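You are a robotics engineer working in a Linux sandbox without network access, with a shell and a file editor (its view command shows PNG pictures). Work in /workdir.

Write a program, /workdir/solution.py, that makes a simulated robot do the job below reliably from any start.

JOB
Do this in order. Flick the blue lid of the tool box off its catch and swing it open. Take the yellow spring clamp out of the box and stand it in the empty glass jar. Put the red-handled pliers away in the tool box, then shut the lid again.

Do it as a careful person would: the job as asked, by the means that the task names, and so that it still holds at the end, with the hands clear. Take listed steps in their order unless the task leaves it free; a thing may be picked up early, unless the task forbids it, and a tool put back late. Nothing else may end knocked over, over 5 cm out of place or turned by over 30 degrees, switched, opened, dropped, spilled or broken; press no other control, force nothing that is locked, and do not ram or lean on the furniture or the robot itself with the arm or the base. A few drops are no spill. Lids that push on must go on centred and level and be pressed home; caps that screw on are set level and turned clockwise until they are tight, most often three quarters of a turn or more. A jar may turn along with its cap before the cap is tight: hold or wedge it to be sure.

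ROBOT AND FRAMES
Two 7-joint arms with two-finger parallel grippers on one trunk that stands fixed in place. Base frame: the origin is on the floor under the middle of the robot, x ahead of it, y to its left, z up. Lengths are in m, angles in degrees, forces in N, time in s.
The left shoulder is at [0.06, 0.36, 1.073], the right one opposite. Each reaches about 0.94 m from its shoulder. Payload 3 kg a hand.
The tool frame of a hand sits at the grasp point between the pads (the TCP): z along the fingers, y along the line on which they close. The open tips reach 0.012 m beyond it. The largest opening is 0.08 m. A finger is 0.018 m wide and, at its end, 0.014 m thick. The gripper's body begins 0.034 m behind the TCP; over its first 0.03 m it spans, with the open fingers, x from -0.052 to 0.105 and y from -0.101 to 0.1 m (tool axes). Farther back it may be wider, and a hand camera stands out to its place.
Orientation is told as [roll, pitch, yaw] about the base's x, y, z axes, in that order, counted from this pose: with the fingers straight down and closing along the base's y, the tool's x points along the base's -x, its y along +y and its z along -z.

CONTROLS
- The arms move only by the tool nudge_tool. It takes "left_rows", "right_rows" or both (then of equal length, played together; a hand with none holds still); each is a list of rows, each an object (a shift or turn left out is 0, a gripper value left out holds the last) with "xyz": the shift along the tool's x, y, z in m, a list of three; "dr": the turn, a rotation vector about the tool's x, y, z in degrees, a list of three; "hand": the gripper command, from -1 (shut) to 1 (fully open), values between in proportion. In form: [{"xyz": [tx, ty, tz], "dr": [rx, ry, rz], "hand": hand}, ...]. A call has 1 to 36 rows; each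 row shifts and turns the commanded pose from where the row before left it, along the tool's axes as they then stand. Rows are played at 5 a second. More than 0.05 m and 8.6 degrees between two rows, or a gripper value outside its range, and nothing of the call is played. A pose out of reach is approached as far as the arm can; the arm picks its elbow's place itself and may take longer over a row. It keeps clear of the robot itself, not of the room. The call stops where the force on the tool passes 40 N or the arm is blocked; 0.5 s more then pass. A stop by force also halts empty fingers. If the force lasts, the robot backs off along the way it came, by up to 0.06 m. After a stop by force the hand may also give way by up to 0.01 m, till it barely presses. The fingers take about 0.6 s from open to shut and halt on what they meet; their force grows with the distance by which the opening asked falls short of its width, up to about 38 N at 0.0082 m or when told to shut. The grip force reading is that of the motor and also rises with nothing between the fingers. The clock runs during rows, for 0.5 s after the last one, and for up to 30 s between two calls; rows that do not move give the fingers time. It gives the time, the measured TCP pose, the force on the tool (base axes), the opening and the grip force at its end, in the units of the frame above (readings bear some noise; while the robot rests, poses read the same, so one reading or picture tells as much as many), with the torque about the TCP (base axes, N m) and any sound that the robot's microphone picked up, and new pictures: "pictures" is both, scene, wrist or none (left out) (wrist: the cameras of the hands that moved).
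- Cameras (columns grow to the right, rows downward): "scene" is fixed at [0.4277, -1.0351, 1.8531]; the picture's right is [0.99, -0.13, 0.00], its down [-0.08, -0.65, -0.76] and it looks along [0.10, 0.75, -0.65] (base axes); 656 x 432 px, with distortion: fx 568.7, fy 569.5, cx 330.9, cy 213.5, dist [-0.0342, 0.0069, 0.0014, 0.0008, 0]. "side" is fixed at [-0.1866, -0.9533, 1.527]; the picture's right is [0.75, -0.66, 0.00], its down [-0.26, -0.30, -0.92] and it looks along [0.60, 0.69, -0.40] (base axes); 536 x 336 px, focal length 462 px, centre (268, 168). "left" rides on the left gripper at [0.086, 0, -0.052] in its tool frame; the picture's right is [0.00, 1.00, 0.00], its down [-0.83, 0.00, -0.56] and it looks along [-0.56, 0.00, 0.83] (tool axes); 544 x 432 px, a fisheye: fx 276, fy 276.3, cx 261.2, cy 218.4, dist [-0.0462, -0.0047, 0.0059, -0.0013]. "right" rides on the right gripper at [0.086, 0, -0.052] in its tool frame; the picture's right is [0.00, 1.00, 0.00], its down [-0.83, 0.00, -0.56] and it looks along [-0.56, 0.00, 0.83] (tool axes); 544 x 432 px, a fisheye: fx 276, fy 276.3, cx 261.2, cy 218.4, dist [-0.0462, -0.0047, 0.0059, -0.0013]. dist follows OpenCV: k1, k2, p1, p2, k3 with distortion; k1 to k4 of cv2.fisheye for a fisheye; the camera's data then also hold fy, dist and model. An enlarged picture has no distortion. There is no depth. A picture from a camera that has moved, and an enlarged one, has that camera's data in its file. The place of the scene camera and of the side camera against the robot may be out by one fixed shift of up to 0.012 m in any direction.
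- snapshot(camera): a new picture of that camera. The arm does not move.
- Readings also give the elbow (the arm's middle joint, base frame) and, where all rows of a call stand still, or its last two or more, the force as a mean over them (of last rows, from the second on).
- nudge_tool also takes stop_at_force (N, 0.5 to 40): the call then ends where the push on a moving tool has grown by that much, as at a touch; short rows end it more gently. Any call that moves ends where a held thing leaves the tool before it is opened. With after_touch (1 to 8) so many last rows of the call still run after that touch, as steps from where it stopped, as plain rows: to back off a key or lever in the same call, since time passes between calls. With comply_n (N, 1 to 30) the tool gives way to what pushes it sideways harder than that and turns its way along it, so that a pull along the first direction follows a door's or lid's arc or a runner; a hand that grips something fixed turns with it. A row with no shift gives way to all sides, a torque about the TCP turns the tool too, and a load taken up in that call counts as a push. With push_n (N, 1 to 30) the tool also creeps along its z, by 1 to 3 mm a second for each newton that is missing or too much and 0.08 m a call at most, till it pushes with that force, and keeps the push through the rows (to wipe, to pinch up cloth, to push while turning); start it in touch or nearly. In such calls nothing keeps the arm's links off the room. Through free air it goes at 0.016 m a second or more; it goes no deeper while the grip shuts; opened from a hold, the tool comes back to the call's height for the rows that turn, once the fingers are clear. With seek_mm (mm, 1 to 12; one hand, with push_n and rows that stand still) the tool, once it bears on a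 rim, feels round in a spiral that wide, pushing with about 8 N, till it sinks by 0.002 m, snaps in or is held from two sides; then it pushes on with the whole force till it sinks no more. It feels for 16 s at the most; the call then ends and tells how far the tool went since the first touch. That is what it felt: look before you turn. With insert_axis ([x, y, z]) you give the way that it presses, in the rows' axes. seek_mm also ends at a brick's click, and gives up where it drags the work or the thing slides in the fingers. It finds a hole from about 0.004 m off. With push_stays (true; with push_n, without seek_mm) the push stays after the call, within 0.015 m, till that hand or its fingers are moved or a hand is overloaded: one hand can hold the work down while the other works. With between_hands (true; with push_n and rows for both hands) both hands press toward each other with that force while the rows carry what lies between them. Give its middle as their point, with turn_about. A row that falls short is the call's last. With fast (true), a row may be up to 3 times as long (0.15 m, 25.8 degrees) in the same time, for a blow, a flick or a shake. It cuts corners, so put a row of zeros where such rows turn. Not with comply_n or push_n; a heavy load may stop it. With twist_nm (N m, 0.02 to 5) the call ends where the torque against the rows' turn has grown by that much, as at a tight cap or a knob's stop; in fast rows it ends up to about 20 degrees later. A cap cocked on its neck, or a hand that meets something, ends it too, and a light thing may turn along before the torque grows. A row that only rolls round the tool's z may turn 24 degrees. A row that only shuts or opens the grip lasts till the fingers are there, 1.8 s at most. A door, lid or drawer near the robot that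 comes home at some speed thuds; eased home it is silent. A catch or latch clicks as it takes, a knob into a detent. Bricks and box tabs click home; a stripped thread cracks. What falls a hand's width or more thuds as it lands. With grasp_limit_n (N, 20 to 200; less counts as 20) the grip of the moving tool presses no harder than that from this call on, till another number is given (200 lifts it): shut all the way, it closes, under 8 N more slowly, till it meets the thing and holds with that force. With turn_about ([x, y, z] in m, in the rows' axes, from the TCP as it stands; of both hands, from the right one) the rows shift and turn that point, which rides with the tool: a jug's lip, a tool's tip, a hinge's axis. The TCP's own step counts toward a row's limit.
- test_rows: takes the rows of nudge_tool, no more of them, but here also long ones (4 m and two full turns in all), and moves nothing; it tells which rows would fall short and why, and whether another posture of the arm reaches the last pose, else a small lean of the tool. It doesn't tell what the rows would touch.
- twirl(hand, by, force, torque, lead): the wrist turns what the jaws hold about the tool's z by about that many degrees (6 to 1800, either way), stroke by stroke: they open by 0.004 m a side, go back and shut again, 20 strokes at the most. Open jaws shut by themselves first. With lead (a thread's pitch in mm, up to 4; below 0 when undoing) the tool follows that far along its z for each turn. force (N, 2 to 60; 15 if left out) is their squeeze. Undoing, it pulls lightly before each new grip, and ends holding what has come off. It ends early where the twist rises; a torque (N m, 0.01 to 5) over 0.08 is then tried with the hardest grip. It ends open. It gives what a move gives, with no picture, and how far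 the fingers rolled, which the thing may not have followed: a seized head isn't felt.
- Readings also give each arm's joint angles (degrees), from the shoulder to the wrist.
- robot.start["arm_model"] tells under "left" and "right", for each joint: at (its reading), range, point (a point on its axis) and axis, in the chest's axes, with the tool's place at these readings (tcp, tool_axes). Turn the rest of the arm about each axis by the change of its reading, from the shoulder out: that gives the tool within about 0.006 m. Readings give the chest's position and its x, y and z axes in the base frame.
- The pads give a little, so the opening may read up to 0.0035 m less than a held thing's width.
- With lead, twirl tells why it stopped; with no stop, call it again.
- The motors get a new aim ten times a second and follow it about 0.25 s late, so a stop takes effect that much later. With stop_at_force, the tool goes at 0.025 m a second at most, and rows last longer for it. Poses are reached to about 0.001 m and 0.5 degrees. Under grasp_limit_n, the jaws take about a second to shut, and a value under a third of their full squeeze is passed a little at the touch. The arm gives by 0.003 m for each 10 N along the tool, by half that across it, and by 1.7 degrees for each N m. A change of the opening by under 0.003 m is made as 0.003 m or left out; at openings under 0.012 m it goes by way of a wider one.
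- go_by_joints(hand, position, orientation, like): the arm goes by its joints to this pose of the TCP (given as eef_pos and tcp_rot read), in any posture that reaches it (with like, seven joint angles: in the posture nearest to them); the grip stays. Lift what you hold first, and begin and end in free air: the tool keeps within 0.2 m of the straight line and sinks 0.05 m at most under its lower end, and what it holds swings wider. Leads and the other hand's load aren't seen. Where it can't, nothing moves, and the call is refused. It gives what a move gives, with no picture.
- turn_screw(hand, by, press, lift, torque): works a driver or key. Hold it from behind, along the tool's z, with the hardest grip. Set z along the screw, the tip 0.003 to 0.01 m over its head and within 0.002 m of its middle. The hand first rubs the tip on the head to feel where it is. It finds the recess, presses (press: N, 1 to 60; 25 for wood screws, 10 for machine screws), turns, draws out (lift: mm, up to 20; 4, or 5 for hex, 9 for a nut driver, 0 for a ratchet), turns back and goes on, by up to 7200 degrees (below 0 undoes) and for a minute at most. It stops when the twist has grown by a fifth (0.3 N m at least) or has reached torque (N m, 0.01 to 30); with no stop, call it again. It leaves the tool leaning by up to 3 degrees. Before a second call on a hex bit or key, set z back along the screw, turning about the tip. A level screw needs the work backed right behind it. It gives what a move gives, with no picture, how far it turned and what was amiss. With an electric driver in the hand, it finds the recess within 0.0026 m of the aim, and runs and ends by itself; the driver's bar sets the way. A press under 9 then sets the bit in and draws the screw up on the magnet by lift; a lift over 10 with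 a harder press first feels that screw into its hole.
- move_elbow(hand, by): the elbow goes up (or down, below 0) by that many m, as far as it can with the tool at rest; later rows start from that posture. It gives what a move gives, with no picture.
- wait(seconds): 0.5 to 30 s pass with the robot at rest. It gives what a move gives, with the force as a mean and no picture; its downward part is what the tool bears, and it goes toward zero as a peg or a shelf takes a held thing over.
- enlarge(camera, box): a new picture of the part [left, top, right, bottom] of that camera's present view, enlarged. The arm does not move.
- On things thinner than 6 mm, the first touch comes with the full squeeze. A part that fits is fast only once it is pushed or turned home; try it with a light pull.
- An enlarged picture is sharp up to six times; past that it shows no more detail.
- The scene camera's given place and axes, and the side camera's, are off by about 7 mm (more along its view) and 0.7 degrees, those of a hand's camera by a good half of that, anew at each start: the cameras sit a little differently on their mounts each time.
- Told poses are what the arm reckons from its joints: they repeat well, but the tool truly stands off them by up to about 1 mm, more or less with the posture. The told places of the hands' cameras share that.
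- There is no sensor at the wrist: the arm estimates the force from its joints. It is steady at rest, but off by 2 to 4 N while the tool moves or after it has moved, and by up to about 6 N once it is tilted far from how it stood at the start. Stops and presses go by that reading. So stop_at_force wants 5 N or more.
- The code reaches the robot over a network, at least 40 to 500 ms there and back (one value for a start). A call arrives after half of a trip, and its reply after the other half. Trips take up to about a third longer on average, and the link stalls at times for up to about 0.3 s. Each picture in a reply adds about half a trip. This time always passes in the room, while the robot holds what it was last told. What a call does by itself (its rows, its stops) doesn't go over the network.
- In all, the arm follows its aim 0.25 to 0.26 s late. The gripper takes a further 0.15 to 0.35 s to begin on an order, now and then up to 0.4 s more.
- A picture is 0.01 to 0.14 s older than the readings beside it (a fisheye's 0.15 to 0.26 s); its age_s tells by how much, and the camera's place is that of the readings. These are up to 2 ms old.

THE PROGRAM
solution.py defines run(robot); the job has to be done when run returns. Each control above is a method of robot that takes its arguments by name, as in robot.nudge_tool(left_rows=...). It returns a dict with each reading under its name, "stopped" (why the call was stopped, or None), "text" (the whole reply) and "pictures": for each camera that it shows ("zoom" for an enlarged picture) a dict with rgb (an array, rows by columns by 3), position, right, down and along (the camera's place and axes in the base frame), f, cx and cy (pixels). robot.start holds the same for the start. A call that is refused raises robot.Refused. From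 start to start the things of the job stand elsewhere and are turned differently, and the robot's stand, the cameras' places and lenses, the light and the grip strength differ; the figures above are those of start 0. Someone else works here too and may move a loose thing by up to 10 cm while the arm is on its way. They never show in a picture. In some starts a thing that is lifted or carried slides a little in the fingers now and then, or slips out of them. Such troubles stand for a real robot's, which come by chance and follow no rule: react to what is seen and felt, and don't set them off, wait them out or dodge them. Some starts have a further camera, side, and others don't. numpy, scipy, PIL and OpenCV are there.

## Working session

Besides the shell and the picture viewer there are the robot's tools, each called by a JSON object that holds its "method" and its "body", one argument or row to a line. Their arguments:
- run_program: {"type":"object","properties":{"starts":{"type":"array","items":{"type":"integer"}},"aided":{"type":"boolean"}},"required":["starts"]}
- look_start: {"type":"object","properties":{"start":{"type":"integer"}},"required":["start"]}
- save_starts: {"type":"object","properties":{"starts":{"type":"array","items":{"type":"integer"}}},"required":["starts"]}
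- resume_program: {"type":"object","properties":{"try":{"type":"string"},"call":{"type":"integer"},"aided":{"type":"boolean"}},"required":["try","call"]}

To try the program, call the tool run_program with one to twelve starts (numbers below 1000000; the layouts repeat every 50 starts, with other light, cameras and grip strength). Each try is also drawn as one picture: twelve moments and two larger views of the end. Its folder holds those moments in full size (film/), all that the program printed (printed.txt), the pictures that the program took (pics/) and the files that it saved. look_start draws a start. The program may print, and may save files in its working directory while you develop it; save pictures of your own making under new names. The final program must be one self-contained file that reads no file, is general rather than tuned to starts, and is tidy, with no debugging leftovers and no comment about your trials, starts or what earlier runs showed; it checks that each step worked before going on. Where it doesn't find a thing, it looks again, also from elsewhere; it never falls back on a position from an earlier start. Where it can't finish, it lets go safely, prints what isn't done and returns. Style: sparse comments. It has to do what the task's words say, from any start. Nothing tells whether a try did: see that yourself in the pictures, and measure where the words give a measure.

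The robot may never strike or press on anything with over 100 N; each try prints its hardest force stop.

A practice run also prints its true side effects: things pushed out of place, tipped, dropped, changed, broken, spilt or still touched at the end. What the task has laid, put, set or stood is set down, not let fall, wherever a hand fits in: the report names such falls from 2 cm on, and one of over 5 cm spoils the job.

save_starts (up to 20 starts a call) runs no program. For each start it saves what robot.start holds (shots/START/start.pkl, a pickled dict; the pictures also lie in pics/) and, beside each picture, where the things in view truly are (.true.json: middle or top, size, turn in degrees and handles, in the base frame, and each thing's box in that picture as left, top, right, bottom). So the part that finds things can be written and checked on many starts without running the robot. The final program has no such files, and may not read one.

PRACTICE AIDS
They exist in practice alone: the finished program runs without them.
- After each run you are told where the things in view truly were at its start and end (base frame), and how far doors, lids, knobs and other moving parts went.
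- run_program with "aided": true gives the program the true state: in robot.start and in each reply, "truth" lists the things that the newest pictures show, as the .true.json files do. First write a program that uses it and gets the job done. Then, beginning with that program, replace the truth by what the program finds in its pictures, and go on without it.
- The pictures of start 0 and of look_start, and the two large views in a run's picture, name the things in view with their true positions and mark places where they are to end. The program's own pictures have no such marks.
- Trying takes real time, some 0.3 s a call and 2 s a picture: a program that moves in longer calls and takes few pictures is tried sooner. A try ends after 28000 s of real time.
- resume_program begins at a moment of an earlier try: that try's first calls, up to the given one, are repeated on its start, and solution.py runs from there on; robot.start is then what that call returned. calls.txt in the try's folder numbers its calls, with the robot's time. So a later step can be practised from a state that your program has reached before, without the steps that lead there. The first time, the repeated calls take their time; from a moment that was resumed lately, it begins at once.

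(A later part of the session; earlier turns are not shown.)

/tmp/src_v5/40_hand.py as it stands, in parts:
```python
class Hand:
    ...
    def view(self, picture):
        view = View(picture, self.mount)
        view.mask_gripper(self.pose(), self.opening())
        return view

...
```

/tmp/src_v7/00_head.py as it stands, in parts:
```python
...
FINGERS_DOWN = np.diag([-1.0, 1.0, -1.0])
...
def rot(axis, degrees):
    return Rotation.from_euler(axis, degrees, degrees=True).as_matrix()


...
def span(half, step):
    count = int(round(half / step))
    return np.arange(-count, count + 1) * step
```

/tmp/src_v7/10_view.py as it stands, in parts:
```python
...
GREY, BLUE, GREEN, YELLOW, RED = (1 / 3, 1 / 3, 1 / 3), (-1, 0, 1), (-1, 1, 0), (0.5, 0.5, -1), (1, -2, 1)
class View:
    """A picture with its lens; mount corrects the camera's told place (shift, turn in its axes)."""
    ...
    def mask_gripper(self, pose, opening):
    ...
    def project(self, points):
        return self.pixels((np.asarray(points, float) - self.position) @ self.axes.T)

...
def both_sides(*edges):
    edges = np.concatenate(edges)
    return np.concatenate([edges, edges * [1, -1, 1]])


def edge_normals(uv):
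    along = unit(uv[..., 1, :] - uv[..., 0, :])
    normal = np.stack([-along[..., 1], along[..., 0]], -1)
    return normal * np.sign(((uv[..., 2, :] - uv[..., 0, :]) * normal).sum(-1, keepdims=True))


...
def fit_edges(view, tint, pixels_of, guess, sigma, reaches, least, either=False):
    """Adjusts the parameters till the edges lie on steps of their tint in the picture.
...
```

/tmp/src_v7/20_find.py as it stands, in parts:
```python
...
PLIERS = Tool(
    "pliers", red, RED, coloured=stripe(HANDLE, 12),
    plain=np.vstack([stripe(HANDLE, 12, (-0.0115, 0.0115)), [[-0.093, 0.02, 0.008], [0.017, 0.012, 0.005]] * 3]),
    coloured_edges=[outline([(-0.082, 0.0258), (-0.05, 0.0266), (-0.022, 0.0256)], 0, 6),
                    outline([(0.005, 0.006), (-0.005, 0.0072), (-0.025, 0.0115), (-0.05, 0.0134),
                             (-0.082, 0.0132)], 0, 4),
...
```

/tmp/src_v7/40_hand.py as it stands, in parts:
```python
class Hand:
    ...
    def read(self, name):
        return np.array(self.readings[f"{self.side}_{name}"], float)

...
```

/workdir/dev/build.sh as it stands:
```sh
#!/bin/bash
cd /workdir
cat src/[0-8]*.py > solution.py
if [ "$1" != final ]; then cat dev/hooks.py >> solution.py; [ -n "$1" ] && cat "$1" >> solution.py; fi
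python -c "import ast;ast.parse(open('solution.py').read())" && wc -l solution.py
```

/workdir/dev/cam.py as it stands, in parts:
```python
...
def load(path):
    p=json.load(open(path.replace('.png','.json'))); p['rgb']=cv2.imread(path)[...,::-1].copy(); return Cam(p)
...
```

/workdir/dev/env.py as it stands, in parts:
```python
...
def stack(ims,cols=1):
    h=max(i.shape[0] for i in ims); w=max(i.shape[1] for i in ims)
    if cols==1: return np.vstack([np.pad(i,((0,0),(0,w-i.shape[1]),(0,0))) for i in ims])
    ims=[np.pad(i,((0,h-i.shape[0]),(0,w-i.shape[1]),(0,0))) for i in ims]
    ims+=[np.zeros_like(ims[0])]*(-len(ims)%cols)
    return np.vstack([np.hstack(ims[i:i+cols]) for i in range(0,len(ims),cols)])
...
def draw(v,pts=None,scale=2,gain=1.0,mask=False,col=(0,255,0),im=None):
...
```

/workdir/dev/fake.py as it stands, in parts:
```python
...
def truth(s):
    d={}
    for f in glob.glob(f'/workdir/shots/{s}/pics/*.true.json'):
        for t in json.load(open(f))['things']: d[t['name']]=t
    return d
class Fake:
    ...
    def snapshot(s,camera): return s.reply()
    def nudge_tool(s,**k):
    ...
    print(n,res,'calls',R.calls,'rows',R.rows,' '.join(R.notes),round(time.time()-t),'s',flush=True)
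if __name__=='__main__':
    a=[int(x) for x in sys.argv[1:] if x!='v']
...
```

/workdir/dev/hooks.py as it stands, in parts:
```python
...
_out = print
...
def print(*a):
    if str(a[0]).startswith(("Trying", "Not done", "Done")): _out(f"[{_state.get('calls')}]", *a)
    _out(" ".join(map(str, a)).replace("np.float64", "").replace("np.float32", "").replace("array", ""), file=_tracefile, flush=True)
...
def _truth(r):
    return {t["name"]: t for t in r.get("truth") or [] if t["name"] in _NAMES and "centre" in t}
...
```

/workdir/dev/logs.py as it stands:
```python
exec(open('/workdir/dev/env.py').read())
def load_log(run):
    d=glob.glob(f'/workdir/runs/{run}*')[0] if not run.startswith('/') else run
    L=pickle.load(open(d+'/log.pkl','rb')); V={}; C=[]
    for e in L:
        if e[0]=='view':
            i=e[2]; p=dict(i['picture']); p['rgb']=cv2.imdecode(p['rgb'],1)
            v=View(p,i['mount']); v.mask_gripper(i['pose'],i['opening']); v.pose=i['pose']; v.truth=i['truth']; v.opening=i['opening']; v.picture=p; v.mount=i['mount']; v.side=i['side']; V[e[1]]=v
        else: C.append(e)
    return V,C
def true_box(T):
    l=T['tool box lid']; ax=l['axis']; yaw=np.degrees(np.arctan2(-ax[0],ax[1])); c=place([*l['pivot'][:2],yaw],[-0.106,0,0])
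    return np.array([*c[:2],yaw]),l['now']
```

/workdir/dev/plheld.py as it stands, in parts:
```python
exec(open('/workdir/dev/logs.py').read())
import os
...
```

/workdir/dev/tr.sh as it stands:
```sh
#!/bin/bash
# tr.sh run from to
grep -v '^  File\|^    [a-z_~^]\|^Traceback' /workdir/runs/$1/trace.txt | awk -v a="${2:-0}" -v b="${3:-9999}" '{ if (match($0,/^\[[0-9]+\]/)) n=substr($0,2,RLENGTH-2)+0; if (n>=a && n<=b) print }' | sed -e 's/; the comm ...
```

View /workdir/pics/slip145.png

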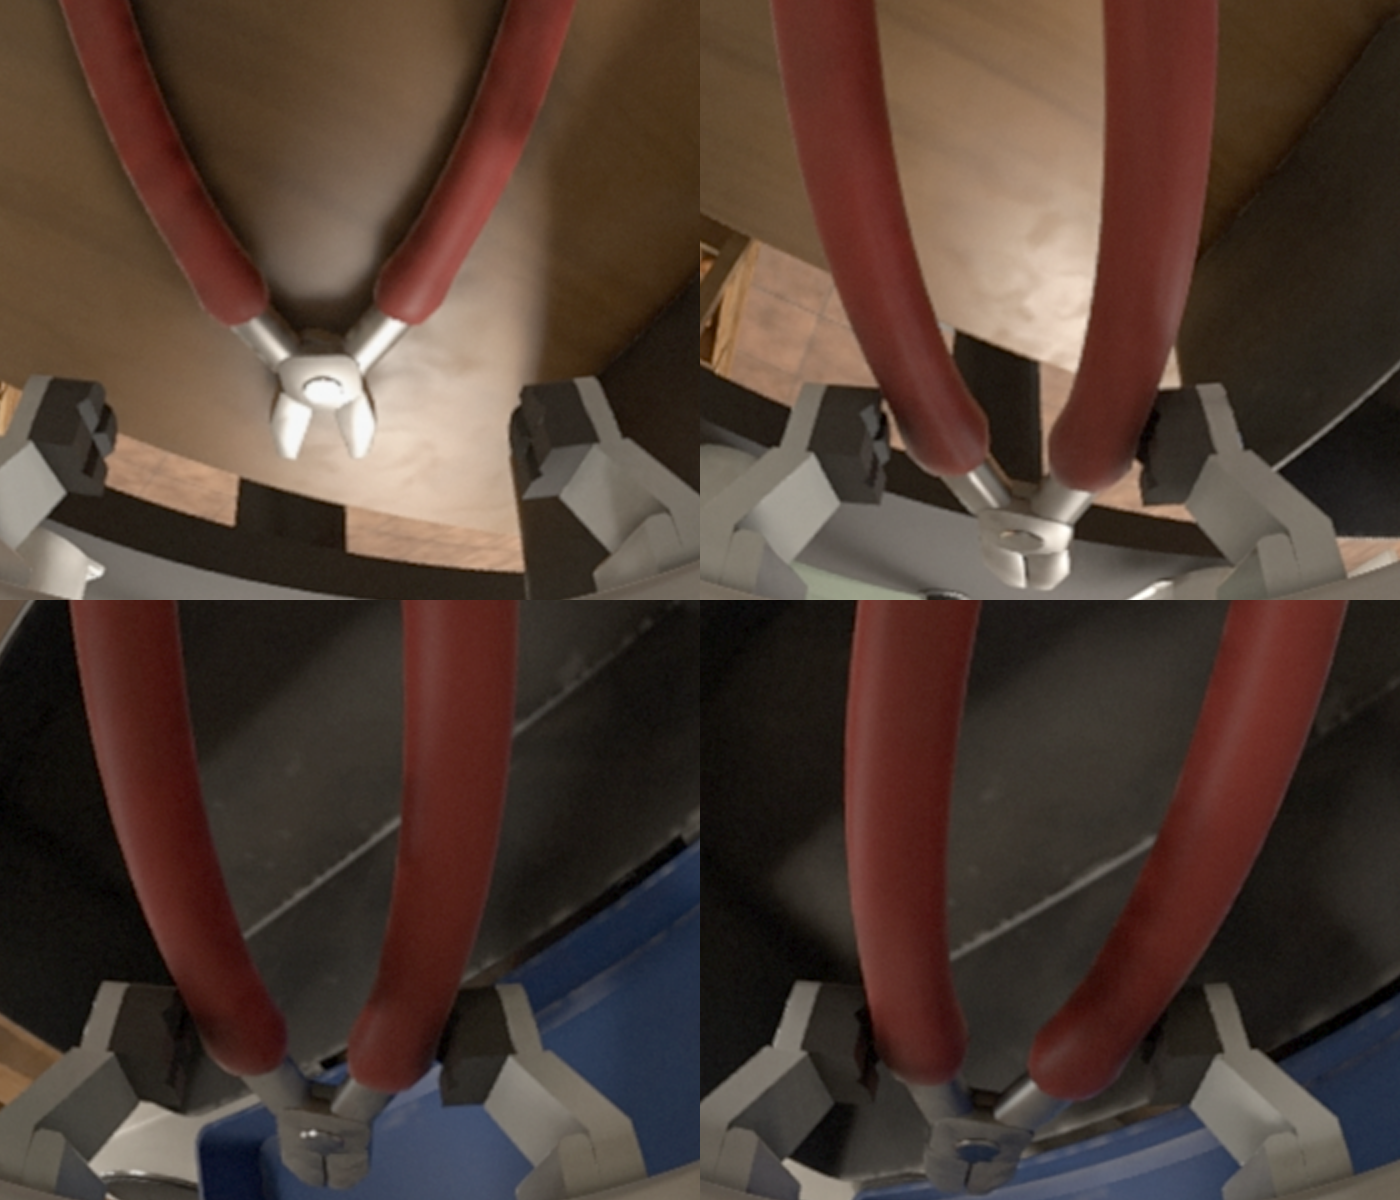

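```bash
cd /workdir && cat > dev/creep.py <<'E'
exec(open('/workdir/dev/env.py').read())
for d in sorted(sum([glob.glob(f'/workdir/runs/{p}*') for p in sys.argv[2:]],[])):
    L=pickle.load(open(d+'/log.pkl','rb')); out=[]
    fits={e[1]:e[3] for e in L if e[0]=='fit_held'}
    for e in L:
        if e[0]=='view' and 0.04<e[2]['opening']<(0.056 if sys.argv[1]=='pliers' else 0.075) and sys.argv[1] in e[2]['truth']:
            i=e[2]; t=i['truth'][sys.argv[1]]; p,A=i['pose']; c=(np.array(t['centre'])-p)@A
            if np.linalg.norm(c)<0.06: out.append(f"{e[1]}:{np.round(c*1000,1)} t{t.get('tilt')}"+(f" fit z{fits[e[1]][0][0][2]*1000:.1f}" if e[1] in fits else ''))
    print(d.split('/')[-1],*out)
E
python dev/creep.py pliers 036 037 038 | cut -c1-220; python - <<'E'
import pickle
L=pickle.load(open('/workdir/runs/038_start44/log.pkl','rb'))
print([e[2]['truth'].get('pliers') for e in L if e[0]=='view'][-8:-4])
E
```

```text
036_start18 23:[-6.4  7.8  9.9] t1 fit z8.0 24:[-5.7  7.4 10.4] t16 25:[-5.5  7.2 10.8] t9 fit z7.3
036_start20 22:[ 5.1 -6.9  7.2] t1 fit z6.7 23:[ 4.7 -7.2  8.4] t19 24:[ 4.4 -7.9  7.7] t1 fit z4.9
036_start21 18:[ 4.3 -7.8  5.8] t1 fit z4.2 19:[ 3.8 -7.4  5.9] t1 20:[ 4.  -7.1  5.4] t1 fit z1.6
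036_start23 18:[-6.6  7.9  5.8] t1 fit z6.9 19:[-7.3  7.9  5.7] t1 20:[-6.6  7.4  6.1] t0 fit z4.8
036_start24 18:[ 5.3 -7.5  7.2] t1 fit z4.1 19:[ 5.  -8.   7.9] t14 20:[ 5.4 -8.3  7.9] t2 fit z3.5
036_start25 26:[ 2.3 -8.4  8.1] t1 fit z4.9 27:[ 1.9 -8.   7.7] t4 28:[ 1.4 -7.9  7.8] t2 fit z3.7
036_start26 18:[ 6.5 -8.   7.2] t1 fit z6.6 19:[ 6.6 -7.8  7.1] t19 20:[ 6.9 -7.7  6.7] t4 fit z5.5
036_start27 18:[ 3.5 -7.8  6.3] t1 fit z5.0 19:[ 4.5 -7.7  6.3] t3 20:[ 5.5 -7.2  8.7] t5 fit z4.5
036_start28 18:[-5.6  7.3 11.6] t1 fit z7.6 19:[-5.6  7.  10.7] t21 20:[-5.2  7.1 11.5] t20 fit z9.5
036_start29 19:[-6.3  6.4  5.7] t1 fit z4.7 20:[-5.7  6.9  5.8] t1 21:[-6.6  7.3  6.4] t2 fit z5.5
037_start30 19:[ 3.7 -7.5  5.7] t1 fit z4.6 20:[ 3.8 -7.7  5.7] t1 21:[ 4.3 -7.   5.5] t1 fit z2.6
037_start31 19:[-5.4  7.6  7.6] t1 fit z8.6 20:[-5.   6.9  7.8] t14 21:[-5.5  7.4  6.7] t0 fit z5.9
037_start32 18:[ 5.5 -7.7  5. ] t1 fit z2.6 19:[ 5.1 -6.6  5.7] t1 20:[ 4.1 -7.4  5.2] t0 fit z0.1
037_start33 24:[ 0.3 -8.3  8.7] t14 fit z5.4 25:[  1.5 -10.2   9.8] t16 26:[ 2.1 -8.5  8.7] t10 fit z5.1
037_start34 19:[ 3.7 -7.4  6. ] t1 fit z3.4 20:[ 4.6 -9.   5.8] t2 21:[ 3.4 -8.8  5.5] t2 fit z2.1
037_start35 18:[ 5.  -7.8  6. ] t1 fit z3.3 19:[ 4.6 -7.5  6.3] t1 20:[ 5.1 -7.5  6.3] t1 fit z2.0
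037_start36 19:[-6.2  7.4  5.9] t1 fit z5.6 20:[-5.7  7.8  6.8] t1 21:[-6.6  7.4  5.8] t1 fit z4.6
037_start37 18:[ 3.  -8.6  5.3] t1 fit z2.6 19:[ 3.3 -8.7  6.1] t1 20:[ 3.4 -7.3  6.3] t1 fit z3.1
037_start38 19:[ 5.  -7.1  7.2] t1 fit z3.4 20:[ 4.6 -7.6  7.8] t1 21:[ 4.8 -8.   7.9] t1 fit z2.3
038_start39 19:[ 5.2 -7.6  6. ] t1 fit z3.5 20:[ 5.4 -7.6  6.4] t1 21:[ 5.  -7.6  6.7] t1 fit z1.3
038_start40 18:[ 2.4 -7.6  9.6] t14 fit z6.2 19:[ 2.1 -8.9  9.1] t16 20:[ 2.2 -7.6  9.1] t9 fit z5.7
038_start41 18:[ 4.6 -8.1  6.2] t1 fit z5.5 19:[ 4.6 -9.   6.1] t1 20:[ 4.3 -8.4  5.7] t1 fit z3.7
038_start42 18:[ 4.6 -7.4  7.4] t1 fit z4.2 19:[ 5.  -7.9  7.8] t4 20:[ 4.6 -7.8  7.3] t1 fit z3.3
038_start44 21:[ 3.4 -7.7  8.6] t13 fit z11.5 22:[ 3.8 -7.9  8.6] t23 23:[ 4.1 -7.3  8.9] t3 fit z4.1 24:[ 3.6 -8.1  9.1] t6 fit z3.7
038_start46 18:[ 4.4 -7.   6.9] t1 fit z4.3 19:[ 3.8 -7.3  6.8] t1 20:[ 3.7 -7.3  5.7] t1 fit z3.0
038_start47 18:[ 3.8 -7.9  7.2] t1 fit z4.8 19:[ 3.5 -7.7  7.4] t4 20:[ 3.2 -7.8  7.1] t2 fit z3.0
038_start48 21:[-3.7  7.2  5.8] t1 fit z6.5 22:[-3.3  6.8  6.4] t1 23:[-4.3  6.3  6.2] t0 fit z5.8
038_start49 18:[ 3.1 -7.6  7.2] t1 fit z4.8 19:[ 5.9 -7.8  9.2] t5 20:[ 6.6 -7.6  9. ] t6 fit z5.5
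[{'name': 'pliers', 'centre': [0.546, 0.313, 0.828], 'size': [0.173, 0.04, 0.016], 'yaw': -70.0, 'tilt': 1, 'foot_top_z': [0.818, 0.837], 'handles': [[0.54, 0.354, 0.827]]}, {'name': 'pliers', 'centre': [0.544, 0.337, 0.965], 'size': [0.173, 0.04, 0.016], 'yaw': -75.0, 'tilt': 13, 'foot_top_z': [0.937, 0.992], 'handles': [[0.541, 0.377, 0.974]]}, {'name': 'pliers', 'centre': [0.61, 0.043, 1.051], 'size': [0.173, 0.04, 0.016], 'yaw': 1.0, 'tilt': 23, 'foot_top_z': [1.01, 1.092], 'handles': [[0.572, 0.05, 1.067]]}, {'name': 'pliers', 'centre': [0.637, 0.034, 1.024], 'size': [0.173, 0.04, 0.016], 'yaw': 44.0, 'tilt': 3, 'foot_top_z': [1.012, 1.037], 'handles': [[0.603, 0.011, 1.026]]}]
```

```bash
cd /workdir && cat dev/x_drag.py; W=200 dev/tr.sh 043_start102 72 84; cat > /tmp/x.py <<'E'
def _run(robot):
    r=robot.wait(seconds=0.5)
    def rep():
        r=robot.snapshot(camera='left'); q=robot.wait(seconds=0.5)
        p=np.array(q['left_eef_pos']); A=rot('xyz',q['left_tcp_rot'])@FINGERS_DOWN
        t=_truth(r).get('pliers')
        _out(p,q['left_opening'],q['left_finger_force'],q['left_ft_force'], t and (((np.array(t['centre'])-p)@A*1000).round(1),t['tilt'],t['foot_top_z'],t['size']))
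    rep()
    for k in range(5):
        r=robot.nudge_tool(left_rows=[{'xyz':[0,0,-0.015]}]*2)
        if r['stopped']: _out(r['stopped']); rep(); break
        rep()
E
dev/build.sh /tmp/x.py
```

```text
def _run(robot):
    job = _resumed(robot); hand = job.hands[1]
    job.note_room([0.679,0,0]); job.note_box(np.array([0.669,0,0]),104)
    for (px,py,push) in ((0.05,0,5),(0.0,0.0,5),(-0.04,0.02,5),(0.05,0,8)):
        hand.move((np.array([0.62,0.33,1.1]),FINGERS_DOWN))
        where=job.see_tool(hand.look(),PLIERS,TABLE_Z)
        p=place(where,[px,py,0.86]); ax=rot('z',-85)@FINGERS_DOWN
        hand.grip(0.0)
        hand.move((p+0.12*UP,ax))
        where=job.see_tool(hand.look(),PLIERS,TABLE_Z); p=place(where,[px,py,0.86])
        hand.move((p,ax))
        print('left',hand.feel((p-0.03*UP,ax),5))
        d=np.array([-0.05,0.06,0]) if where[1]<0.36 else np.array([0.02,-0.06,0])
        hand.follow([shifted(hand.aim,d)],step=0.005,push_n=push)
        hand.aim=hand.pose()
        hand.move(shifted(hand.aim,0.14*UP))
        after=job.see_tool(hand.look(),PLIERS,TABLE_Z)
        _out(px,py,push,'asked',d,'went',place(after,[px,py,0])-place(where,[px,py,0]),where,after)
[72] nudge left t=176.7 [0.5604, 0.2598, 1.119] [-0.1, -0.3, -0.1] F [0.8, 0.5, 1.0] op 0.0 15.3 q [108, 35, -110, 119, 34, 76, -14]
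 travel left [ 111. 30. -111. 119. 29. 74. -11.] True
[73] look left 
 > find_lying 18 ['pliers'] (([ 0.6261, 0.3246, 182.5 ]), (0.9317719))
== hover
[74] nudge left t=181.6 [0.6261, 0.3246, 0.9731] [-0.1, -0.2, 2.4] F [-0.7, 0.0, 0.2] op 0.0 14.3 q [74, 34, -76, 119, 40, 59, -21]
 travel left [ 73. 33. -76. 119. 38. 58. -20.] True
[75] nudge left t=183.4 [0.626, 0.3246, 0.9731] [-0.1, -0.2, 2.4] F [-0.5, 0.1, 0.0] op 0.0799 0.1 q [74, 34, -76, 119, 40, 59, -21]
[76] look left 
 > find_lying 19 ['pliers'] (([ 0.6267, 0.3259, 182.125 ]), (0.9470373))
[77] nudge left t=186.3 [0.6268, 0.3264, 0.8833] [-0.1, -0.2, 2.4] F [0.1, -0.1, 1.6] op 0.0799 0.0 q [64, 40, -64, 120, 49, 51, -26]
[78] look left 
 > find_lying 20 ['pliers'] (([ 0.6206, 0.325 , 182.5 ]), (0.9013039))
[79] nudge left t=188.2 [0.6207, 0.3254, 0.8611] [-0.1, -0.2, 2.4] F [0.0, -0.9, 0.9] op 0.0799 0.0 q [63, 41, -61, 122, 51, 48, -27]
[80] nudge left t=190.9 [0.6209, 0.3251, 0.8337] [-0.1, -0.2, 2.4] F [1.0, -0.1, 1.7] op 0.0799 0.1 q [60, 44, -57, 121, 54, 46, -29]
[81] nudge left t=193.0 [0.6211, 0.3251, 0.8341] [0.1, 0.0, 2.8] F [0.2, -0.1, 3.5] op 0.0483 20.6 q [61, 44, -58, 121, 54, 47, -29]
[82] nudge left t=195.5 [0.6198, 0.3249, 0.9572] [0.1, -0.2, 2.8] F [0.2, -0.8, -0.2] op 0.033 0.1 q [74, 34, -75, 121, 41, 57, -21] heard: thud stopped in row 9 (left hand): the held thing left the t
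Trying to put the pliers in the box: the pliers slipped out of the fingers.
== stow_pliers
== locate
[83] nudge left t=198.8 [0.6212, 0.3795, 1.12] [-0.1, 0.2, -0.4] F [-0.8, 0.2, 0.5] op 0.0 15.7 q [81, 26, -94, 109, 27, 75, -22]
 travel left [ 81. 26. -94. 109. 27. 74. -22.] True
[84] look left 
 > find_lying 21 ['pliers'] (([ 0.622 , 0.3228, 174.125 ]), (0.97369576))
== hover
1684 solution.py
```

{"method": "resume_program", "body": {
  "try": "043_start102",
  "call": 81,
  "aided": true
}}

```text
start 102: the program ran to its end; ended at 206 s after 12 calls; force stops 0; side effects: none; picture: runs/044_start102/film.png
truly, at the start (base frame, m): tool box lid middle [0.679, 0.0, 0.987], turned to -0.0 degrees (shut 0.0, open 105.0); preserving jar middle [0.652, -0.477, 0.876], turned 179.0 degrees; pliers middle [0.611, 0.283, 0.828], turned 169.0 degrees; cheese safe right door middle [0.439, 0.57, 1.3], turned to 0.0 degrees (shut 0.0, open 95.0)
truly, at the end (base frame, m): tool box lid middle [0.842, 0.001, 1.037], turned to 105.0 degrees (shut 0.0, open 105.0); spring clamp middle [0.664, -0.495, 0.905], turned -47.0 degrees; preserving jar middle [0.652, -0.478, 0.876], turned 180.0 degrees; pliers middle [0.63, 0.321, 0.828], turned 177.0 degrees; tool box top [0.667, 0.0, 0.824], turned -90.0 degrees; 500 g brass weight middle [0.78, 0.452, 0.847], turned -90.0 degrees; jam table lid drawer middle [0.759, 0.271, 0.715], slid to 0.0 (shut 0.0, open 0.352); 200 g brass weight middle [0.78, 0.514, 0.84], turned -90.0 degrees; 100 g brass weight middle [0.78, 0.576, 0.836], turned -90.0 degrees; tool box middle [0.667, 0.0, 0.882], turned -90.0 degrees; balance weights pan middle [0.95, 0.452, 0.931], turned to -0.0 degrees (shut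 -9.0, open 9.0); 50 g brass weight middle [0.78, 0.638, 0.833], turned -90.0 degrees; balance beam middle [0.95, 0.57, 0.891], turned to 0.0 degrees (shut -7.0, open 7.0); slow cooker middle [0.963, 0.09, 0.91], turned -90.0 degrees; 20 g brass weight middle [0.78, 0.7, 0.829], turned -90.0 degrees; counter balance middle [0.95, 0.57, 0.895], turned -90.0 degrees
truly, parts that move: tool box lid turns from 0 (shut) to 105 (open) degrees: -0 at the start, -0 to 105 on the way, 105 at the end; cheese safe right door turns from 0 (shut) to 95 (open) degrees: 0 at the start, 0 to 0 on the way, 0 at the end; jam table spoon drawer slides from 0 (shut) to 352 (open) mm: 0 at the start, 0 to 0 on the way, 0 at the end; left hot plate heat dial turns from 210 (shut) to 0 (open) degrees: 210 at the start, 210 to 210 on the way, 210 at the end; jam table lid drawer slides from 0 (shut) to 352 (open) mm: 0 at the start, 0 to 0 on the way, 0 at the end; raisins tin lid turns from 0 (shut) to 105 (open) degrees: -0 at the start, -0 to -0 on the way, -0 at the end; vanilla tin lid turns from 0 (shut) to 105 (open) degrees: -0 at the start, -0 to -0 on the way, -0 at the end; poppy tin lid turns from 0 (shut) to 105 (open) degrees: -0 at the start, -0 to -0 on the way, -0 at the end
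[0.6211 0.325  0.834 ] 0.0479 20.6 [0.2, 0.0, 3.6] (array([-7.3,  8.6,  6. ]), 1, [0.818, 0.837], [0.173, 0.04, 0.016])
[0.6206 0.3252 0.8633] 0.0483 20.3 [0.5, -0.2, -2.0] (array([-7.8,  8.4,  6.3]), 1, [0.848, 0.867], [0.173, 0.04, 0.016])
[0.6208 0.3255 0.8928] 0.0483 21.3 [0.3, -0.2, -1.3] (array([-6.6,  8.2,  5.8]), 1, [0.877, 0.897], [0.173, 0.04, 0.016])
stopped in row 2 (left hand): the held thing left the tool; the commanded pose is now the measured one
[0.6209 0.3252 0.9236] 0.0 16.4 [0.1, 0.9, 1.1] (array([-8.9, -5. , 95.6]), 1, [0.818, 0.837], [0.173, 0.04, 0.016])
```

{"method": "resume_program", "body": {
  "try": "043_start119",
  "call": 94,
  "aided": true
}}

```text
start 119: the program ran to its end; ended at 197 s after 6 calls; force stops 0; side effects: none; picture: runs/045_start119/film.png
truly, at the start (base frame, m): tool box lid middle [0.729, 0.0, 0.987], turned to -0.0 degrees (shut 0.0, open 105.0); preserving jar middle [0.627, -0.386, 0.876], turned 107.0 degrees; pliers middle [0.702, 0.262, 0.828], turned 1.0 degrees; cheese safe right door middle [0.489, 0.57, 1.3], turned to 0.0 degrees (shut 0.0, open 95.0)
truly, at the end (base frame, m): tool box lid middle [0.892, 0.0, 1.038], turned to 104.1 degrees (shut 0.0, open 105.0); spring clamp middle [0.639, -0.404, 0.904], turned -48.0 degrees; preserving jar middle [0.627, -0.386, 0.876], turned 107.0 degrees; pliers middle [0.684, 0.278, 0.828], turned -34.0 degrees; tool box top [0.719, -0.001, 0.824], turned -90.0 degrees; 500 g brass weight middle [0.83, 0.452, 0.847], turned -90.0 degrees; tool box middle [0.719, -0.001, 0.881], turned -90.0 degrees; balance weights pan middle [1.0, 0.452, 0.931], turned to -0.0 degrees (shut -9.0, open 9.0); slow cooker middle [1.013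, 0.09, 0.91], turned -90.0 degrees; slow cooker lid middle [1.013, 0.09, 1.025], turned -90.0 degrees; counter balance middle [1.0, 0.57, 0.895], turned -90.0 degrees; balance beam middle [1.0, 0.57, 0.891], turned to 0.0 degrees (shut -7.0, open 7.0)
truly, parts that move: tool box lid turns from 0 (shut) to 105 (open) degrees: -0 at the start, -0 to 104.1 on the way, 104.1 at the end; cheese safe right door turns from 0 (shut) to 95 (open) degrees: 0 at the start, 0 to 0 on the way, 0 at the end; cheese safe left door turns from 0 (shut) to 95 (open) degrees: 0 at the start, 0 to 0 on the way, 0 at the end; slow cooker heat dial turns from 210 (shut) to 0 (open) degrees: 210 at the start, 210 to 210 on the way, 210 at the end; left hot plate heat dial turns from 210 (shut) to 0 (open) degrees: 210 at the start, 210 to 210 on the way, 210 at the end; raisins tin lid turns from 0 (shut) to 105 (open) degrees: -0 at the start, -0 to -0 on the way, -0 at the end; poppy tin lid turns from 0 (shut) to 105 (open) degrees: -0 at the start, -0 to -0 on the way, -0 at the end; right hot plate heat dial turns from 210 (shut) to 0 (open) degrees: 210 at the start, 210 to 210 on the way, 210 at the end
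[0.6905 0.286  0.8346] 0.0498 44.8 [-0.8, -0.8, 1.4] (array([-5.2, -7.7,  7.6]), 1, [0.818, 0.837], [0.173, 0.04, 0.016])
stopped in row 2 (left hand): the held thing left the tool; the commanded pose is now the measured one
[0.686  0.2887 0.8646] 0.0 27.1 [-0.3, -1.1, -0.5] (array([ 1.7, -9.9, 36.8]), 1, [0.818, 0.837], [0.173, 0.04, 0.016])
```

{"method": "resume_program", "body": {
  "try": "043_start145",
  "call": 83,
  "aided": true
}}

```text
start 145: the program ran to its end; ended at 180 s after 18 calls; force stops 0; side effects: pliers is still touched; pliers/arm is still touched; picture: runs/046_start145/film.png
truly, at the start (base frame, m): tool box lid middle [0.679, 0.0, 0.987], turned to -0.0 degrees (shut 0.0, open 105.0); preserving jar middle [0.631, -0.491, 0.876], turned -104.0 degrees; pliers middle [0.614, 0.253, 0.828], turned -171.0 degrees; cheese safe right door middle [0.439, 0.57, 1.3], turned to 0.0 degrees (shut 0.0, open 95.0)
truly, at the end (base frame, m): tool box lid middle [0.842, -0.002, 1.038], turned to 104.1 degrees (shut 0.0, open 105.0); spring clamp middle [0.641, -0.509, 0.904], turned -56.0 degrees; preserving jar middle [0.631, -0.491, 0.876], turned -103.0 degrees; pliers middle [0.621, 0.31, 0.973], turned -148.0 degrees; tool box top [0.669, -0.002, 0.824], turned -90.0 degrees; 500 g brass weight middle [0.78, 0.452, 0.847], turned -90.0 degrees; 200 g brass weight middle [0.78, 0.514, 0.84], turned -90.0 degrees; jam table lid drawer middle [0.759, 0.271, 0.715], slid to 0.0 (shut 0.0, open 0.352); slow cooker heat dial middle [0.833, 0.09, 0.872], turned to 210.0 degrees (shut 210.0, open 0.0); tool box middle [0.669, -0.002, 0.881], turned -90.0 degrees; 100 g brass weight middle [0.78, 0.576, 0.836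], turned -90.0 degrees; balance weights pan middle [0.95, 0.452, 0.931], turned to -0.0 degrees (shut -9.0, open 9.0); 50 g brass weight middle [0.78, 0.638, 0.833], turned -90.0 degrees; slow cooker lid middle [0.963, 0.09, 1.025], turned -90.0 degrees; slow cooker middle [0.963, 0.09, 0.91], turned -90.0 degrees; jam table cover drawer middle [0.759, 0.599, 0.715], slid to 0.0 (shut 0.0, open 0.352)
truly, parts that move: tool box lid turns from 0 (shut) to 105 (open) degrees: -0 at the start, -0 to 104.1 on the way, 104.1 at the end; cheese safe right door turns from 0 (shut) to 95 (open) degrees: 0 at the start, 0 to 0 on the way, 0 at the end; cheese safe left door turns from 0 (shut) to 95 (open) degrees: 0 at the start, 0 to 0 on the way, 0 at the end; slow cooker heat dial turns from 210 (shut) to 0 (open) degrees: 210 at the start, 210 to 210 on the way, 210 at the end; jam table spoon drawer slides from 0 (shut) to 352 (open) mm: 0 at the start, 0 to 0 on the way, 0 at the end; left hot plate heat dial turns from 210 (shut) to 0 (open) degrees: 210 at the start, 210 to 210 on the way, 210 at the end; jam table lid drawer slides from 0 (shut) to 352 (open) mm: 0 at the start, 0 to 0 on the way, 0 at the end; raisins tin lid turns from 0 (shut) to 105 (open) degrees: -0 at the start, -0 to -0 on the way, -0 at the end
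[0.6247 0.3045 0.835 ] 0.049 35.1 [-0.1, 0.8, 1.9] (array([-1.4, -7.1,  7. ]), 1, [0.819, 0.837], [0.173, 0.04, 0.016])
[0.6255 0.304  0.865 ] 0.0482 31.8 [-0.4, 1.3, -1.5] (array([-1.8, -7.9, 13. ]), 9, [0.84, 0.865], [0.173, 0.04, 0.016])
[0.6255 0.3043 0.8954] 0.0482 31.5 [-0.1, 1.4, -1.5] (array([-1.1, -7.2, 12.4]), 9, [0.87, 0.896], [0.173, 0.04, 0.016])
[0.6252 0.3047 0.9248] 0.0482 31.8 [-1.4, 0.6, -0.8] (array([-1. , -6.7, 11.8]), 9, [0.9, 0.925], [0.173, 0.04, 0.016])
[0.6251 0.3042 0.9549] 0.0482 31.8 [-1.2, 0.8, -3.6] (array([-1.6, -7.6, 11.9]), 9, [0.93, 0.955], [0.173, 0.04, 0.016])
[0.625  0.3039 0.9854] 0.0482 31.3 [-0.4, 0.9, -2.6] (array([-0.9, -6.4, 12.4]), 9, [0.96, 0.985], [0.173, 0.04, 0.016])
```

```bash
cd /workdir && dev/build.sh && cat > dev/bite.py <<'E'
exec(open('/workdir/dev/logs.py').read())
def fit2(view, tool, pose, guesses, ssig, fsig):
    pivot = np.array([tool.pivot, 0, 0])
    half = np.concatenate(tool.coloured_edges + tool.grey_edges) - pivot
    n=sum(map(len, tool.coloured_edges))
    grey = np.tile(np.arange(len(half)) >= n, 2)
    def refined(guess, pitch):
        def seat(x):
            return x[:3], guess[1] @ rot("YZX", x[3:6])
        def pixels_of(x):
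            origin, axes = seat(x)
            uv = view.project(pose[0] + (origin + both_sides(half @ rot("z", x[6]) + pivot) @ axes.T) @ pose[1].T)
            return uv + (x[7] * edge_normals(uv) * ~grey[:, None])[:, None]
        x, agree = fit_edges(view, np.where(grey[:, None], GREY, tool.tint), pixels_of, [*guess[0], pitch, 0, 0, 0, 0],
                             [0.006, 0.002, 0.006, 6, 3, 5, ssig, fsig], (12, 8, 6, 4, 3, 2, 2), 0.15, grey)
        return seat(x), agree, x
    return max(itertools.starmap(refined, itertools.product(guesses, span(10, 5))), key=lambda fit: fit[1])
if __name__=='__main__':
    D=[]
    for d in sorted(sum([glob.glob(f'/workdir/runs/{p}*') for p in ('036','037','038','042','043')],[])):
        V,C=load_log(d)
        for e in C:
            if e[0]=='fit_held' and e[2][0]=='pliers':
                v=V[e[1]]; t=v.truth.get('pliers')
                D.append((d.split('/')[-1],e[1],v.picture,v.mount,v.pose,v.opening,e[2][2],e[3],t))
    pickle.dump(D,open('/tmp/heldp.pkl','wb')); print(len(D))
E
python dev/bite.py && cat > /tmp/b2.py <<'E'
__name__='x'
exec(open('/workdir/dev/bite.py').read())
D=pickle.load(open('/tmp/heldp.pkl','rb'))
for ss,fs in ((1.5,1e-3),(1.5,2),(0.2,2),(0.01,2)):
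    E=[]
    for name,k,p,m,pose,op,gs,old,t in D:
        v=View(p,m); v.mask_gripper(pose,op)
        seat,agree,x=fit2(v,PLIERS,pose,gs,ss,fs)
        A=pose[1]@seat[1]; roll=np.degrees(np.arcsin(A[2,1]))
        if t:
            c=(np.array(t['centre'])-pose[0])@pose[1]; e=(seat[0]+seat[1]@[-0.004,-0.007,0]-c)*1000
            E.append([seat[1][0,0]>0,*e,roll,agree,x[6],x[7]])
        elif name.endswith(('145','95','119')): print('   ',name,k,(seat[0]*1000).round(1),round(roll,1),round(agree,2),x[6:].round(2))
    E=np.array(E)
    for s in (0,1): print(ss,fs,s,(E[:,0]==s).sum(),'mean',E[E[:,0]==s,1:].mean(0).round(2),'sd',E[E[:,0]==s,1:].std(0).round(2))
E
python /tmp/b2.py
```

```text
1672 solution.py
83
    042_start95 39 [-5.5  3.1  6.6] -2.6 0.45 [1.6 0. ]
    042_start95 47 [1.6 0.5 6.3] 0.9 0.71 [ 0.85 -0.  ]
    042_start95 49 [3.3 1.4 4.6] 2.8 0.63 [ 0.89 -0.  ]
    043_start119 28 [4.3 0.4 6.4] -0.5 0.66 [ 0.04 -0.  ]
    043_start119 30 [6.1 0.  3.2] -2.0 0.65 [-0.94 -0.  ]
    043_start145 21 [-2.4 -0.1  9.6] 4.3 0.69 [-0.13  0.  ]
    043_start145 23 [-1.5  1.2  7.8] 0.5 0.7 [-0.68 -0.  ]
    043_start145 30 [ 1.7 -1.8  3.3] 5.0 0.72 [-0.72 -0.  ]
    043_start145 32 [ 2.5 -1.5  3.2] 3.8 0.71 [-0.58 -0.  ]
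1.5 0.001 0 43 mean [ 2.84  0.65 -3.15 -0.37  0.7  -0.35 -0.  ] sd [2.45 1.43 1.99 1.55 0.12 0.68 0.  ]
1.5 0.001 1 14 mean [ 0.34 -0.24 -0.64  0.07  0.67  0.7  -0.  ] sd [1.82 0.8  1.08 1.67 0.06 0.24 0.  ]
    042_start95 39 [-3.1  3.2  5.3] -3.0 0.48 [1.05 0.58]
    042_start95 47 [0.7 0.4 7.1] 1.0 0.72 [ 1.01 -0.46]
    042_start95 49 [3.1 1.5 5.6] 3.5 0.74 [ 0.82 -1.1 ]
    043_start119 28 [3.6 0.4 6. ] -5.1 0.76 [ 0.5  -2.09]
    043_start119 30 [5.3 0.2 5.3] -1.5 0.71 [ 0.03 -2.33]
    043_start145 21 [-2.4 -0.1  9.4] 4.1 0.69 [-0.23  0.18]
    043_start145 23 [-1.5  1.2 10.1] 0.4 0.77 [ 0.08 -1.94]
    043_start145 30 [ 1.8 -1.7  4.7] 5.0 0.75 [-0.26 -1.3 ]
    043_start145 32 [ 1.6 -1.5  4.8] 4.1 0.8 [-0.1  -1.49]
1.5 2 0 43 mean [ 3.12  0.74 -2.49 -0.09  0.73 -0.11 -1.32] sd [3.45 1.19 1.62 2.28 0.12 0.55 1.36]
1.5 2 1 14 mean [ 0.28 -0.14 -0.17  0.02  0.7   0.83 -0.95] sd [2.55 0.77 1.35 1.4  0.06 0.13 0.88]
    042_start95 39 [-2.9  0.6  7.6] -4.4 0.41 [0.01 1.97]
    042_start95 47 [-0.5  0.7  6. ] 1.2 0.62 [0.11 1.6 ]
    042_start95 49 [2.1 1.5 5.9] 1.9 0.61 [0.08 0.59]
    043_start119 28 [3.8 0.5 5.2] -5.5 0.71 [ 0.03 -1.9 ]
    043_start119 30 [5.3 0.2 5.2] -1.4 0.72 [ 0.01 -2.27]
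    043_start145 21 [-2.4 -0.1  9.9] 4.4 0.68 [-0.   -0.26]
    043_start145 23 [-1.6  1.2 10. ] -0.1 0.78 [ 0.01 -1.73]
    043_start145 30 [ 1.9 -1.7  5.1] 5.1 0.79 [-0.05 -1.53]
    043_start145 32 [ 1.6 -1.5  4.9] 4.2 0.81 [-0.04 -1.61]
0.2 2 0 43 mean [ 2.98  0.63 -2.31  0.46  0.73 -0.   -1.21] sd [2.8  1.16 1.58 2.81 0.12 0.04 1.5 ]
0.2 2 1 14 mean [ 0.74 -0.11 -1.08  0.1   0.65  0.08 -0.07] sd [1.37 0.82 0.8  1.57 0.04 0.05 0.59]
    042_start95 39 [-2.5  0.6  7.2] -4.5 0.42 [0.   1.86]
    042_start95 47 [-0.6  0.6  6.1] 1.2 0.62 [0.   2.18]
    042_start95 49 [2.1 1.5 6.2] 1.7 0.61 [0.  0.7]
    043_start119 28 [3.9 0.4 5.1] -5.4 0.72 [ 0.   -1.79]
    043_start119 30 [5.3 0.2 5.2] -1.5 0.73 [ 0.   -2.24]
    043_start145 21 [-2.6 -0.1 10. ] 4.4 0.69 [-0.  -0.3]
    043_start145 23 [-1.6  1.2  9.9] 0.1 0.78 [ 0.   -1.77]
    043_start145 30 [ 1.9 -1.8  5.1] 5.3 0.79 [-0.   -1.54]
    043_start145 32 [ 1.7 -1.4  5. ] 4.1 0.82 [-0.   -1.63]
0.01 2 0 43 mean [ 2.8   0.78 -2.41  0.45  0.73 -0.   -1.11] sd [2.38 1.22 1.62 2.64 0.12 0.   1.36]
0.01 2 1 14 mean [ 1.61 -0.23 -1.24  0.74  0.64  0.    0.26] sd [3.16 0.85 0.74 2.29 0.05 0.   1.04]
```

```bash
cd /workdir && cat > /tmp/b3.py <<'E'
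__name__='x'
exec(open('/workdir/dev/bite.py').read())
D=pickle.load(open('/tmp/heldp.pkl','rb'))
ims=[]
for name,k,p,m,pose,op,gs,old,t in D:
    if not t: continue
    v=View(p,m); v.mask_gripper(pose,op)
    seat,agree,x=fit2(v,PLIERS,pose,gs,0.5,2)
    A=pose[1]@seat[1]; roll=np.degrees(np.arcsin(A[2,1]))
    c=(np.array(t['centre'])-pose[0])@pose[1]; e=(seat[0]+seat[1]@[-0.004,-0.007,0]-c)*1000
    print(name,k,'AB'[int(seat[1][0,0]>0)],e.round(1),'roll',round(roll,1),'pitch',round(np.degrees(np.arcsin(A[2,0])),1),'tilt',t['tilt'],round(agree,2),x[6:].round(1))
    if (name[-2:],k) in (('21',18),('21',20),('23',18),('32',20)):
        pivot = np.array([PLIERS.pivot, 0, 0]); half = np.concatenate(PLIERS.coloured_edges + PLIERS.grey_edges) - pivot
        P=pose[0]+(seat[0]+both_sides(half@rot('z',x[6])+pivot)[:,0]@seat[1].T)@pose[1].T
        ims.append(draw(v,P,scale=2)[:800,200:900])
cv2.imwrite('pics/heldfit.png',stack(ims,2))
E
python /tmp/b3.py
```

```text
036_start18 23 B [ 1.6 -0.2 -0.1] roll 0.1 pitch 2.7 tilt 1 0.6 [ 0.7 -1.1]
036_start18 25 B [ 1.1  0.2 -2.7] roll -0.1 pitch 10.4 tilt 9 0.72 [ 0.8 -1.3]
036_start20 22 A [ 3.7  0.6 -0.7] roll 0.7 pitch 2.5 tilt 1 0.52 [-0.2 -0.4]
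036_start20 24 A [12.1  0.5 -2.3] roll 2.2 pitch -11.4 tilt 1 0.52 [0.1 2. ]
036_start21 18 A [ 0.5  0.7 -1.4] roll 0.6 pitch 0.4 tilt 1 0.68 [ 0.1 -0.3]
036_start21 20 A [ 3.1  0.7 -1.8] roll -0.4 pitch -0.0 tilt 1 0.76 [-0.  -1.8]
036_start23 18 B [ 1.2 -0.7  0.8] roll -0.1 pitch 1.9 tilt 1 0.76 [ 0.9 -0.2]
036_start23 20 B [ 0.8 -1.2 -2.1] roll -1.9 pitch -0.9 tilt 0 0.66 [0.2 0.4]
036_start24 18 A [ 3.8  0.3 -3.1] roll -1.2 pitch 0.5 tilt 1 0.64 [-0.  -1.3]
036_start24 20 A [ 3.3  1.4 -3.4] roll -1.9 pitch 1.9 tilt 2 0.72 [ 0.1 -3. ]
036_start25 26 A [ 1.1  1.5 -2.8] roll -0.1 pitch 0.1 tilt 1 0.64 [-0.  -0.7]
036_start25 28 A [ 2.1  0.9 -2.1] roll 3.0 pitch 1.0 tilt 2 0.73 [ 0.2 -2.6]
036_start26 18 A [ 1.1  0.8 -0.8] roll -1.3 pitch -1.7 tilt 1 0.53 [-0.6 -4.5]
036_start26 20 A [ 4.1  1.5 -2.1] roll -0.7 pitch -8.5 tilt 4 0.66 [-1.2 -4.2]
036_start27 18 A [ 3.3  1.1 -1.5] roll 3.3 pitch 0.8 tilt 1 0.75 [ 0.2 -0.4]
036_start27 20 A [ 3.2  0.  -2.9] roll 3.7 pitch 3.6 tilt 5 0.8 [-0.  -0.9]
036_start28 18 B [-0.5 -0.3 -0.5] roll 0.9 pitch 2.3 tilt 1 0.61 [ 0.  -0.4]
036_start28 20 B [ 3.9 -1.2 -1.5] roll -0.8 pitch 20.3 tilt 20 0.74 [ 0.8 -2.7]
036_start29 19 B [-0.1  0.5  0.2] roll -1.0 pitch 2.7 tilt 1 0.75 [ 0.8 -1. ]
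036_start29 21 B [ 1.9 -0.2 -0.9] roll 0.1 pitch -0.6 tilt 2 0.66 [0.4 0.1]
037_start30 19 A [1.1 0.8 0.5] roll -0.0 pitch 1.4 tilt 1 0.81 [ 0.5 -1.3]
037_start30 21 A [ 0.  -0.1 -1.7] roll -1.2 pitch -0.6 tilt 1 0.87 [-0.1 -1.1]
037_start31 19 B [-3.3 -0.2  0.9] roll 0.6 pitch 0.5 tilt 1 0.71 [ 0.6 -0.3]
037_start31 21 B [-0.2 -1.   0.7] roll 4.6 pitch 1.9 tilt 0 0.7 [ 0.5 -0.4]
037_start32 18 A [ 0.8  1.2 -2.4] roll -2.6 pitch 1.0 tilt 1 0.75 [ 0.1 -1.3]
037_start32 20 A [ 2.1  0.1 -3. ] roll -0.7 pitch -0.4 tilt 0 0.67 [-0.  -2.3]
037_start33 24 A [ 1.5 -0.1 -2.8] roll 1.6 pitch -16.1 tilt 14 0.88 [-0.2  0.6]
037_start33 26 A [ 2.1  0.5 -2.9] roll 2.7 pitch 7.4 tilt 10 0.82 [-0.2 -0.6]
037_start34 19 A [ 1.9  0.2 -2.6] roll -2.2 pitch -0.2 tilt 1 0.76 [-0.1  0.2]
037_start34 21 A [ 3.8  2.6 -3.6] roll -3.9 pitch 0.6 tilt 2 0.83 [-0.  -1.3]
037_start35 18 A [ 1.   2.  -2.2] roll 0.3 pitch 0.2 tilt 1 0.84 [-0.  -0.3]
037_start35 20 A [ 2.3  0.8 -2. ] roll -1.6 pitch -0.1 tilt 1 0.83 [-0.1 -2. ]
037_start36 19 B [ 1.8 -0.7 -0.1] roll 0.5 pitch 1.9 tilt 1 0.69 [ 0.8 -0.4]
037_start36 21 B [-0.2 -0.4 -0.5] roll -0.8 pitch 2.0 tilt 1 0.79 [ 0.8 -1.9]
037_start37 18 A [ 2.6  1.9 -1.8] roll -1.7 pitch 1.3 tilt 1 0.81 [ 0.2 -1.4]
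037_start37 20 A [ 1.1  2.1 -1.5] roll -2.1 pitch 1.2 tilt 1 0.69 [ 0.2 -2. ]
037_start38 19 A [ 0.9  1.6 -3.2] roll 0.7 pitch 0.9 tilt 1 0.75 [ 0.1 -0.9]
037_start38 21 A [ 3.   1.8 -3.3] roll -2.0 pitch 1.1 tilt 1 0.81 [ 0.1 -2.5]
038_start39 19 A [ 0.9  1.4 -2.1] roll -0.7 pitch 0.4 tilt 1 0.81 [ 0.1 -0.4]
038_start39 21 A [ 1.9  1.6 -3.9] roll -1.0 pitch 0.4 tilt 1 0.84 [-0.1 -1.6]
038_start40 18 A [ 1.   0.6 -3.6] roll 1.9 pitch -15.3 tilt 14 0.9 [-0.1  1. ]
038_start40 20 A [ 1.2  1.1 -2.8] roll -0.1 pitch 6.6 tilt 9 0.89 [-0.1  0.2]
038_start41 18 A [ 0.9  1.8 -0.9] roll -1.4 pitch 0.1 tilt 1 0.9 [-0.1  0.1]
038_start41 20 A [ 1.8  1.8 -1.1] roll -1.8 pitch -0.4 tilt 1 0.85 [-0.1 -0.9]
038_start42 18 A [ 2.   0.5 -2.4] roll -1.2 pitch 1.1 tilt 1 0.83 [ 0.  -1.2]
038_start42 20 A [ 2.4  0.6 -2. ] roll -0.2 pitch 0.9 tilt 1 0.66 [ 0.1 -2.7]
038_start44 21 A [12.4 -0.8 -3.8] roll -2.3 pitch -10.6 tilt 13 0.59 [ 0.6 -2.3]
038_start44 23 A [ 8.5 -0.  -0.9] roll 9.3 pitch -4.9 tilt 3 0.52 [-0.5 -3.7]
038_start44 24 A [12.3 -4.6 -7.7] roll 0.2 pitch -9.5 tilt 6 0.5 [0.1 0.6]
038_start46 18 A [ 2.8 -0.7 -2.4] roll 0.5 pitch 0.5 tilt 1 0.85 [-0.1 -0.1]
038_start46 20 A [ 3.8 -0.3 -1.5] roll 1.8 pitch 0.3 tilt 1 0.69 [ 0.  -2.3]
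038_start47 18 A [ 2.2  1.8 -2.9] roll -0.7 pitch 1.1 tilt 1 0.61 [ 0.1 -1.2]
038_start47 20 A [ 4.1  0.1 -2.6] roll -1.2 pitch 1.4 tilt 2 0.84 [-0.  -1.9]
038_start48 21 B [-2.1  1.2  1.5] roll 1.9 pitch 1.8 tilt 1 0.72 [ 0.6 -1.4]
038_start48 23 B [ 2.4  1.3 -0.9] roll -0.1 pitch 0.5 tilt 0 0.72 [ 0.4 -0.4]
038_start49 18 A [ 1.7 -0.2 -1.8] roll 0.1 pitch 0.1 tilt 1 0.76 [-0.  -0.6]
038_start49 20 A [ 0.5 -0.1 -2.5] roll 1.1 pitch 4.2 tilt 6 0.76 [-0.1 -1.5]
```

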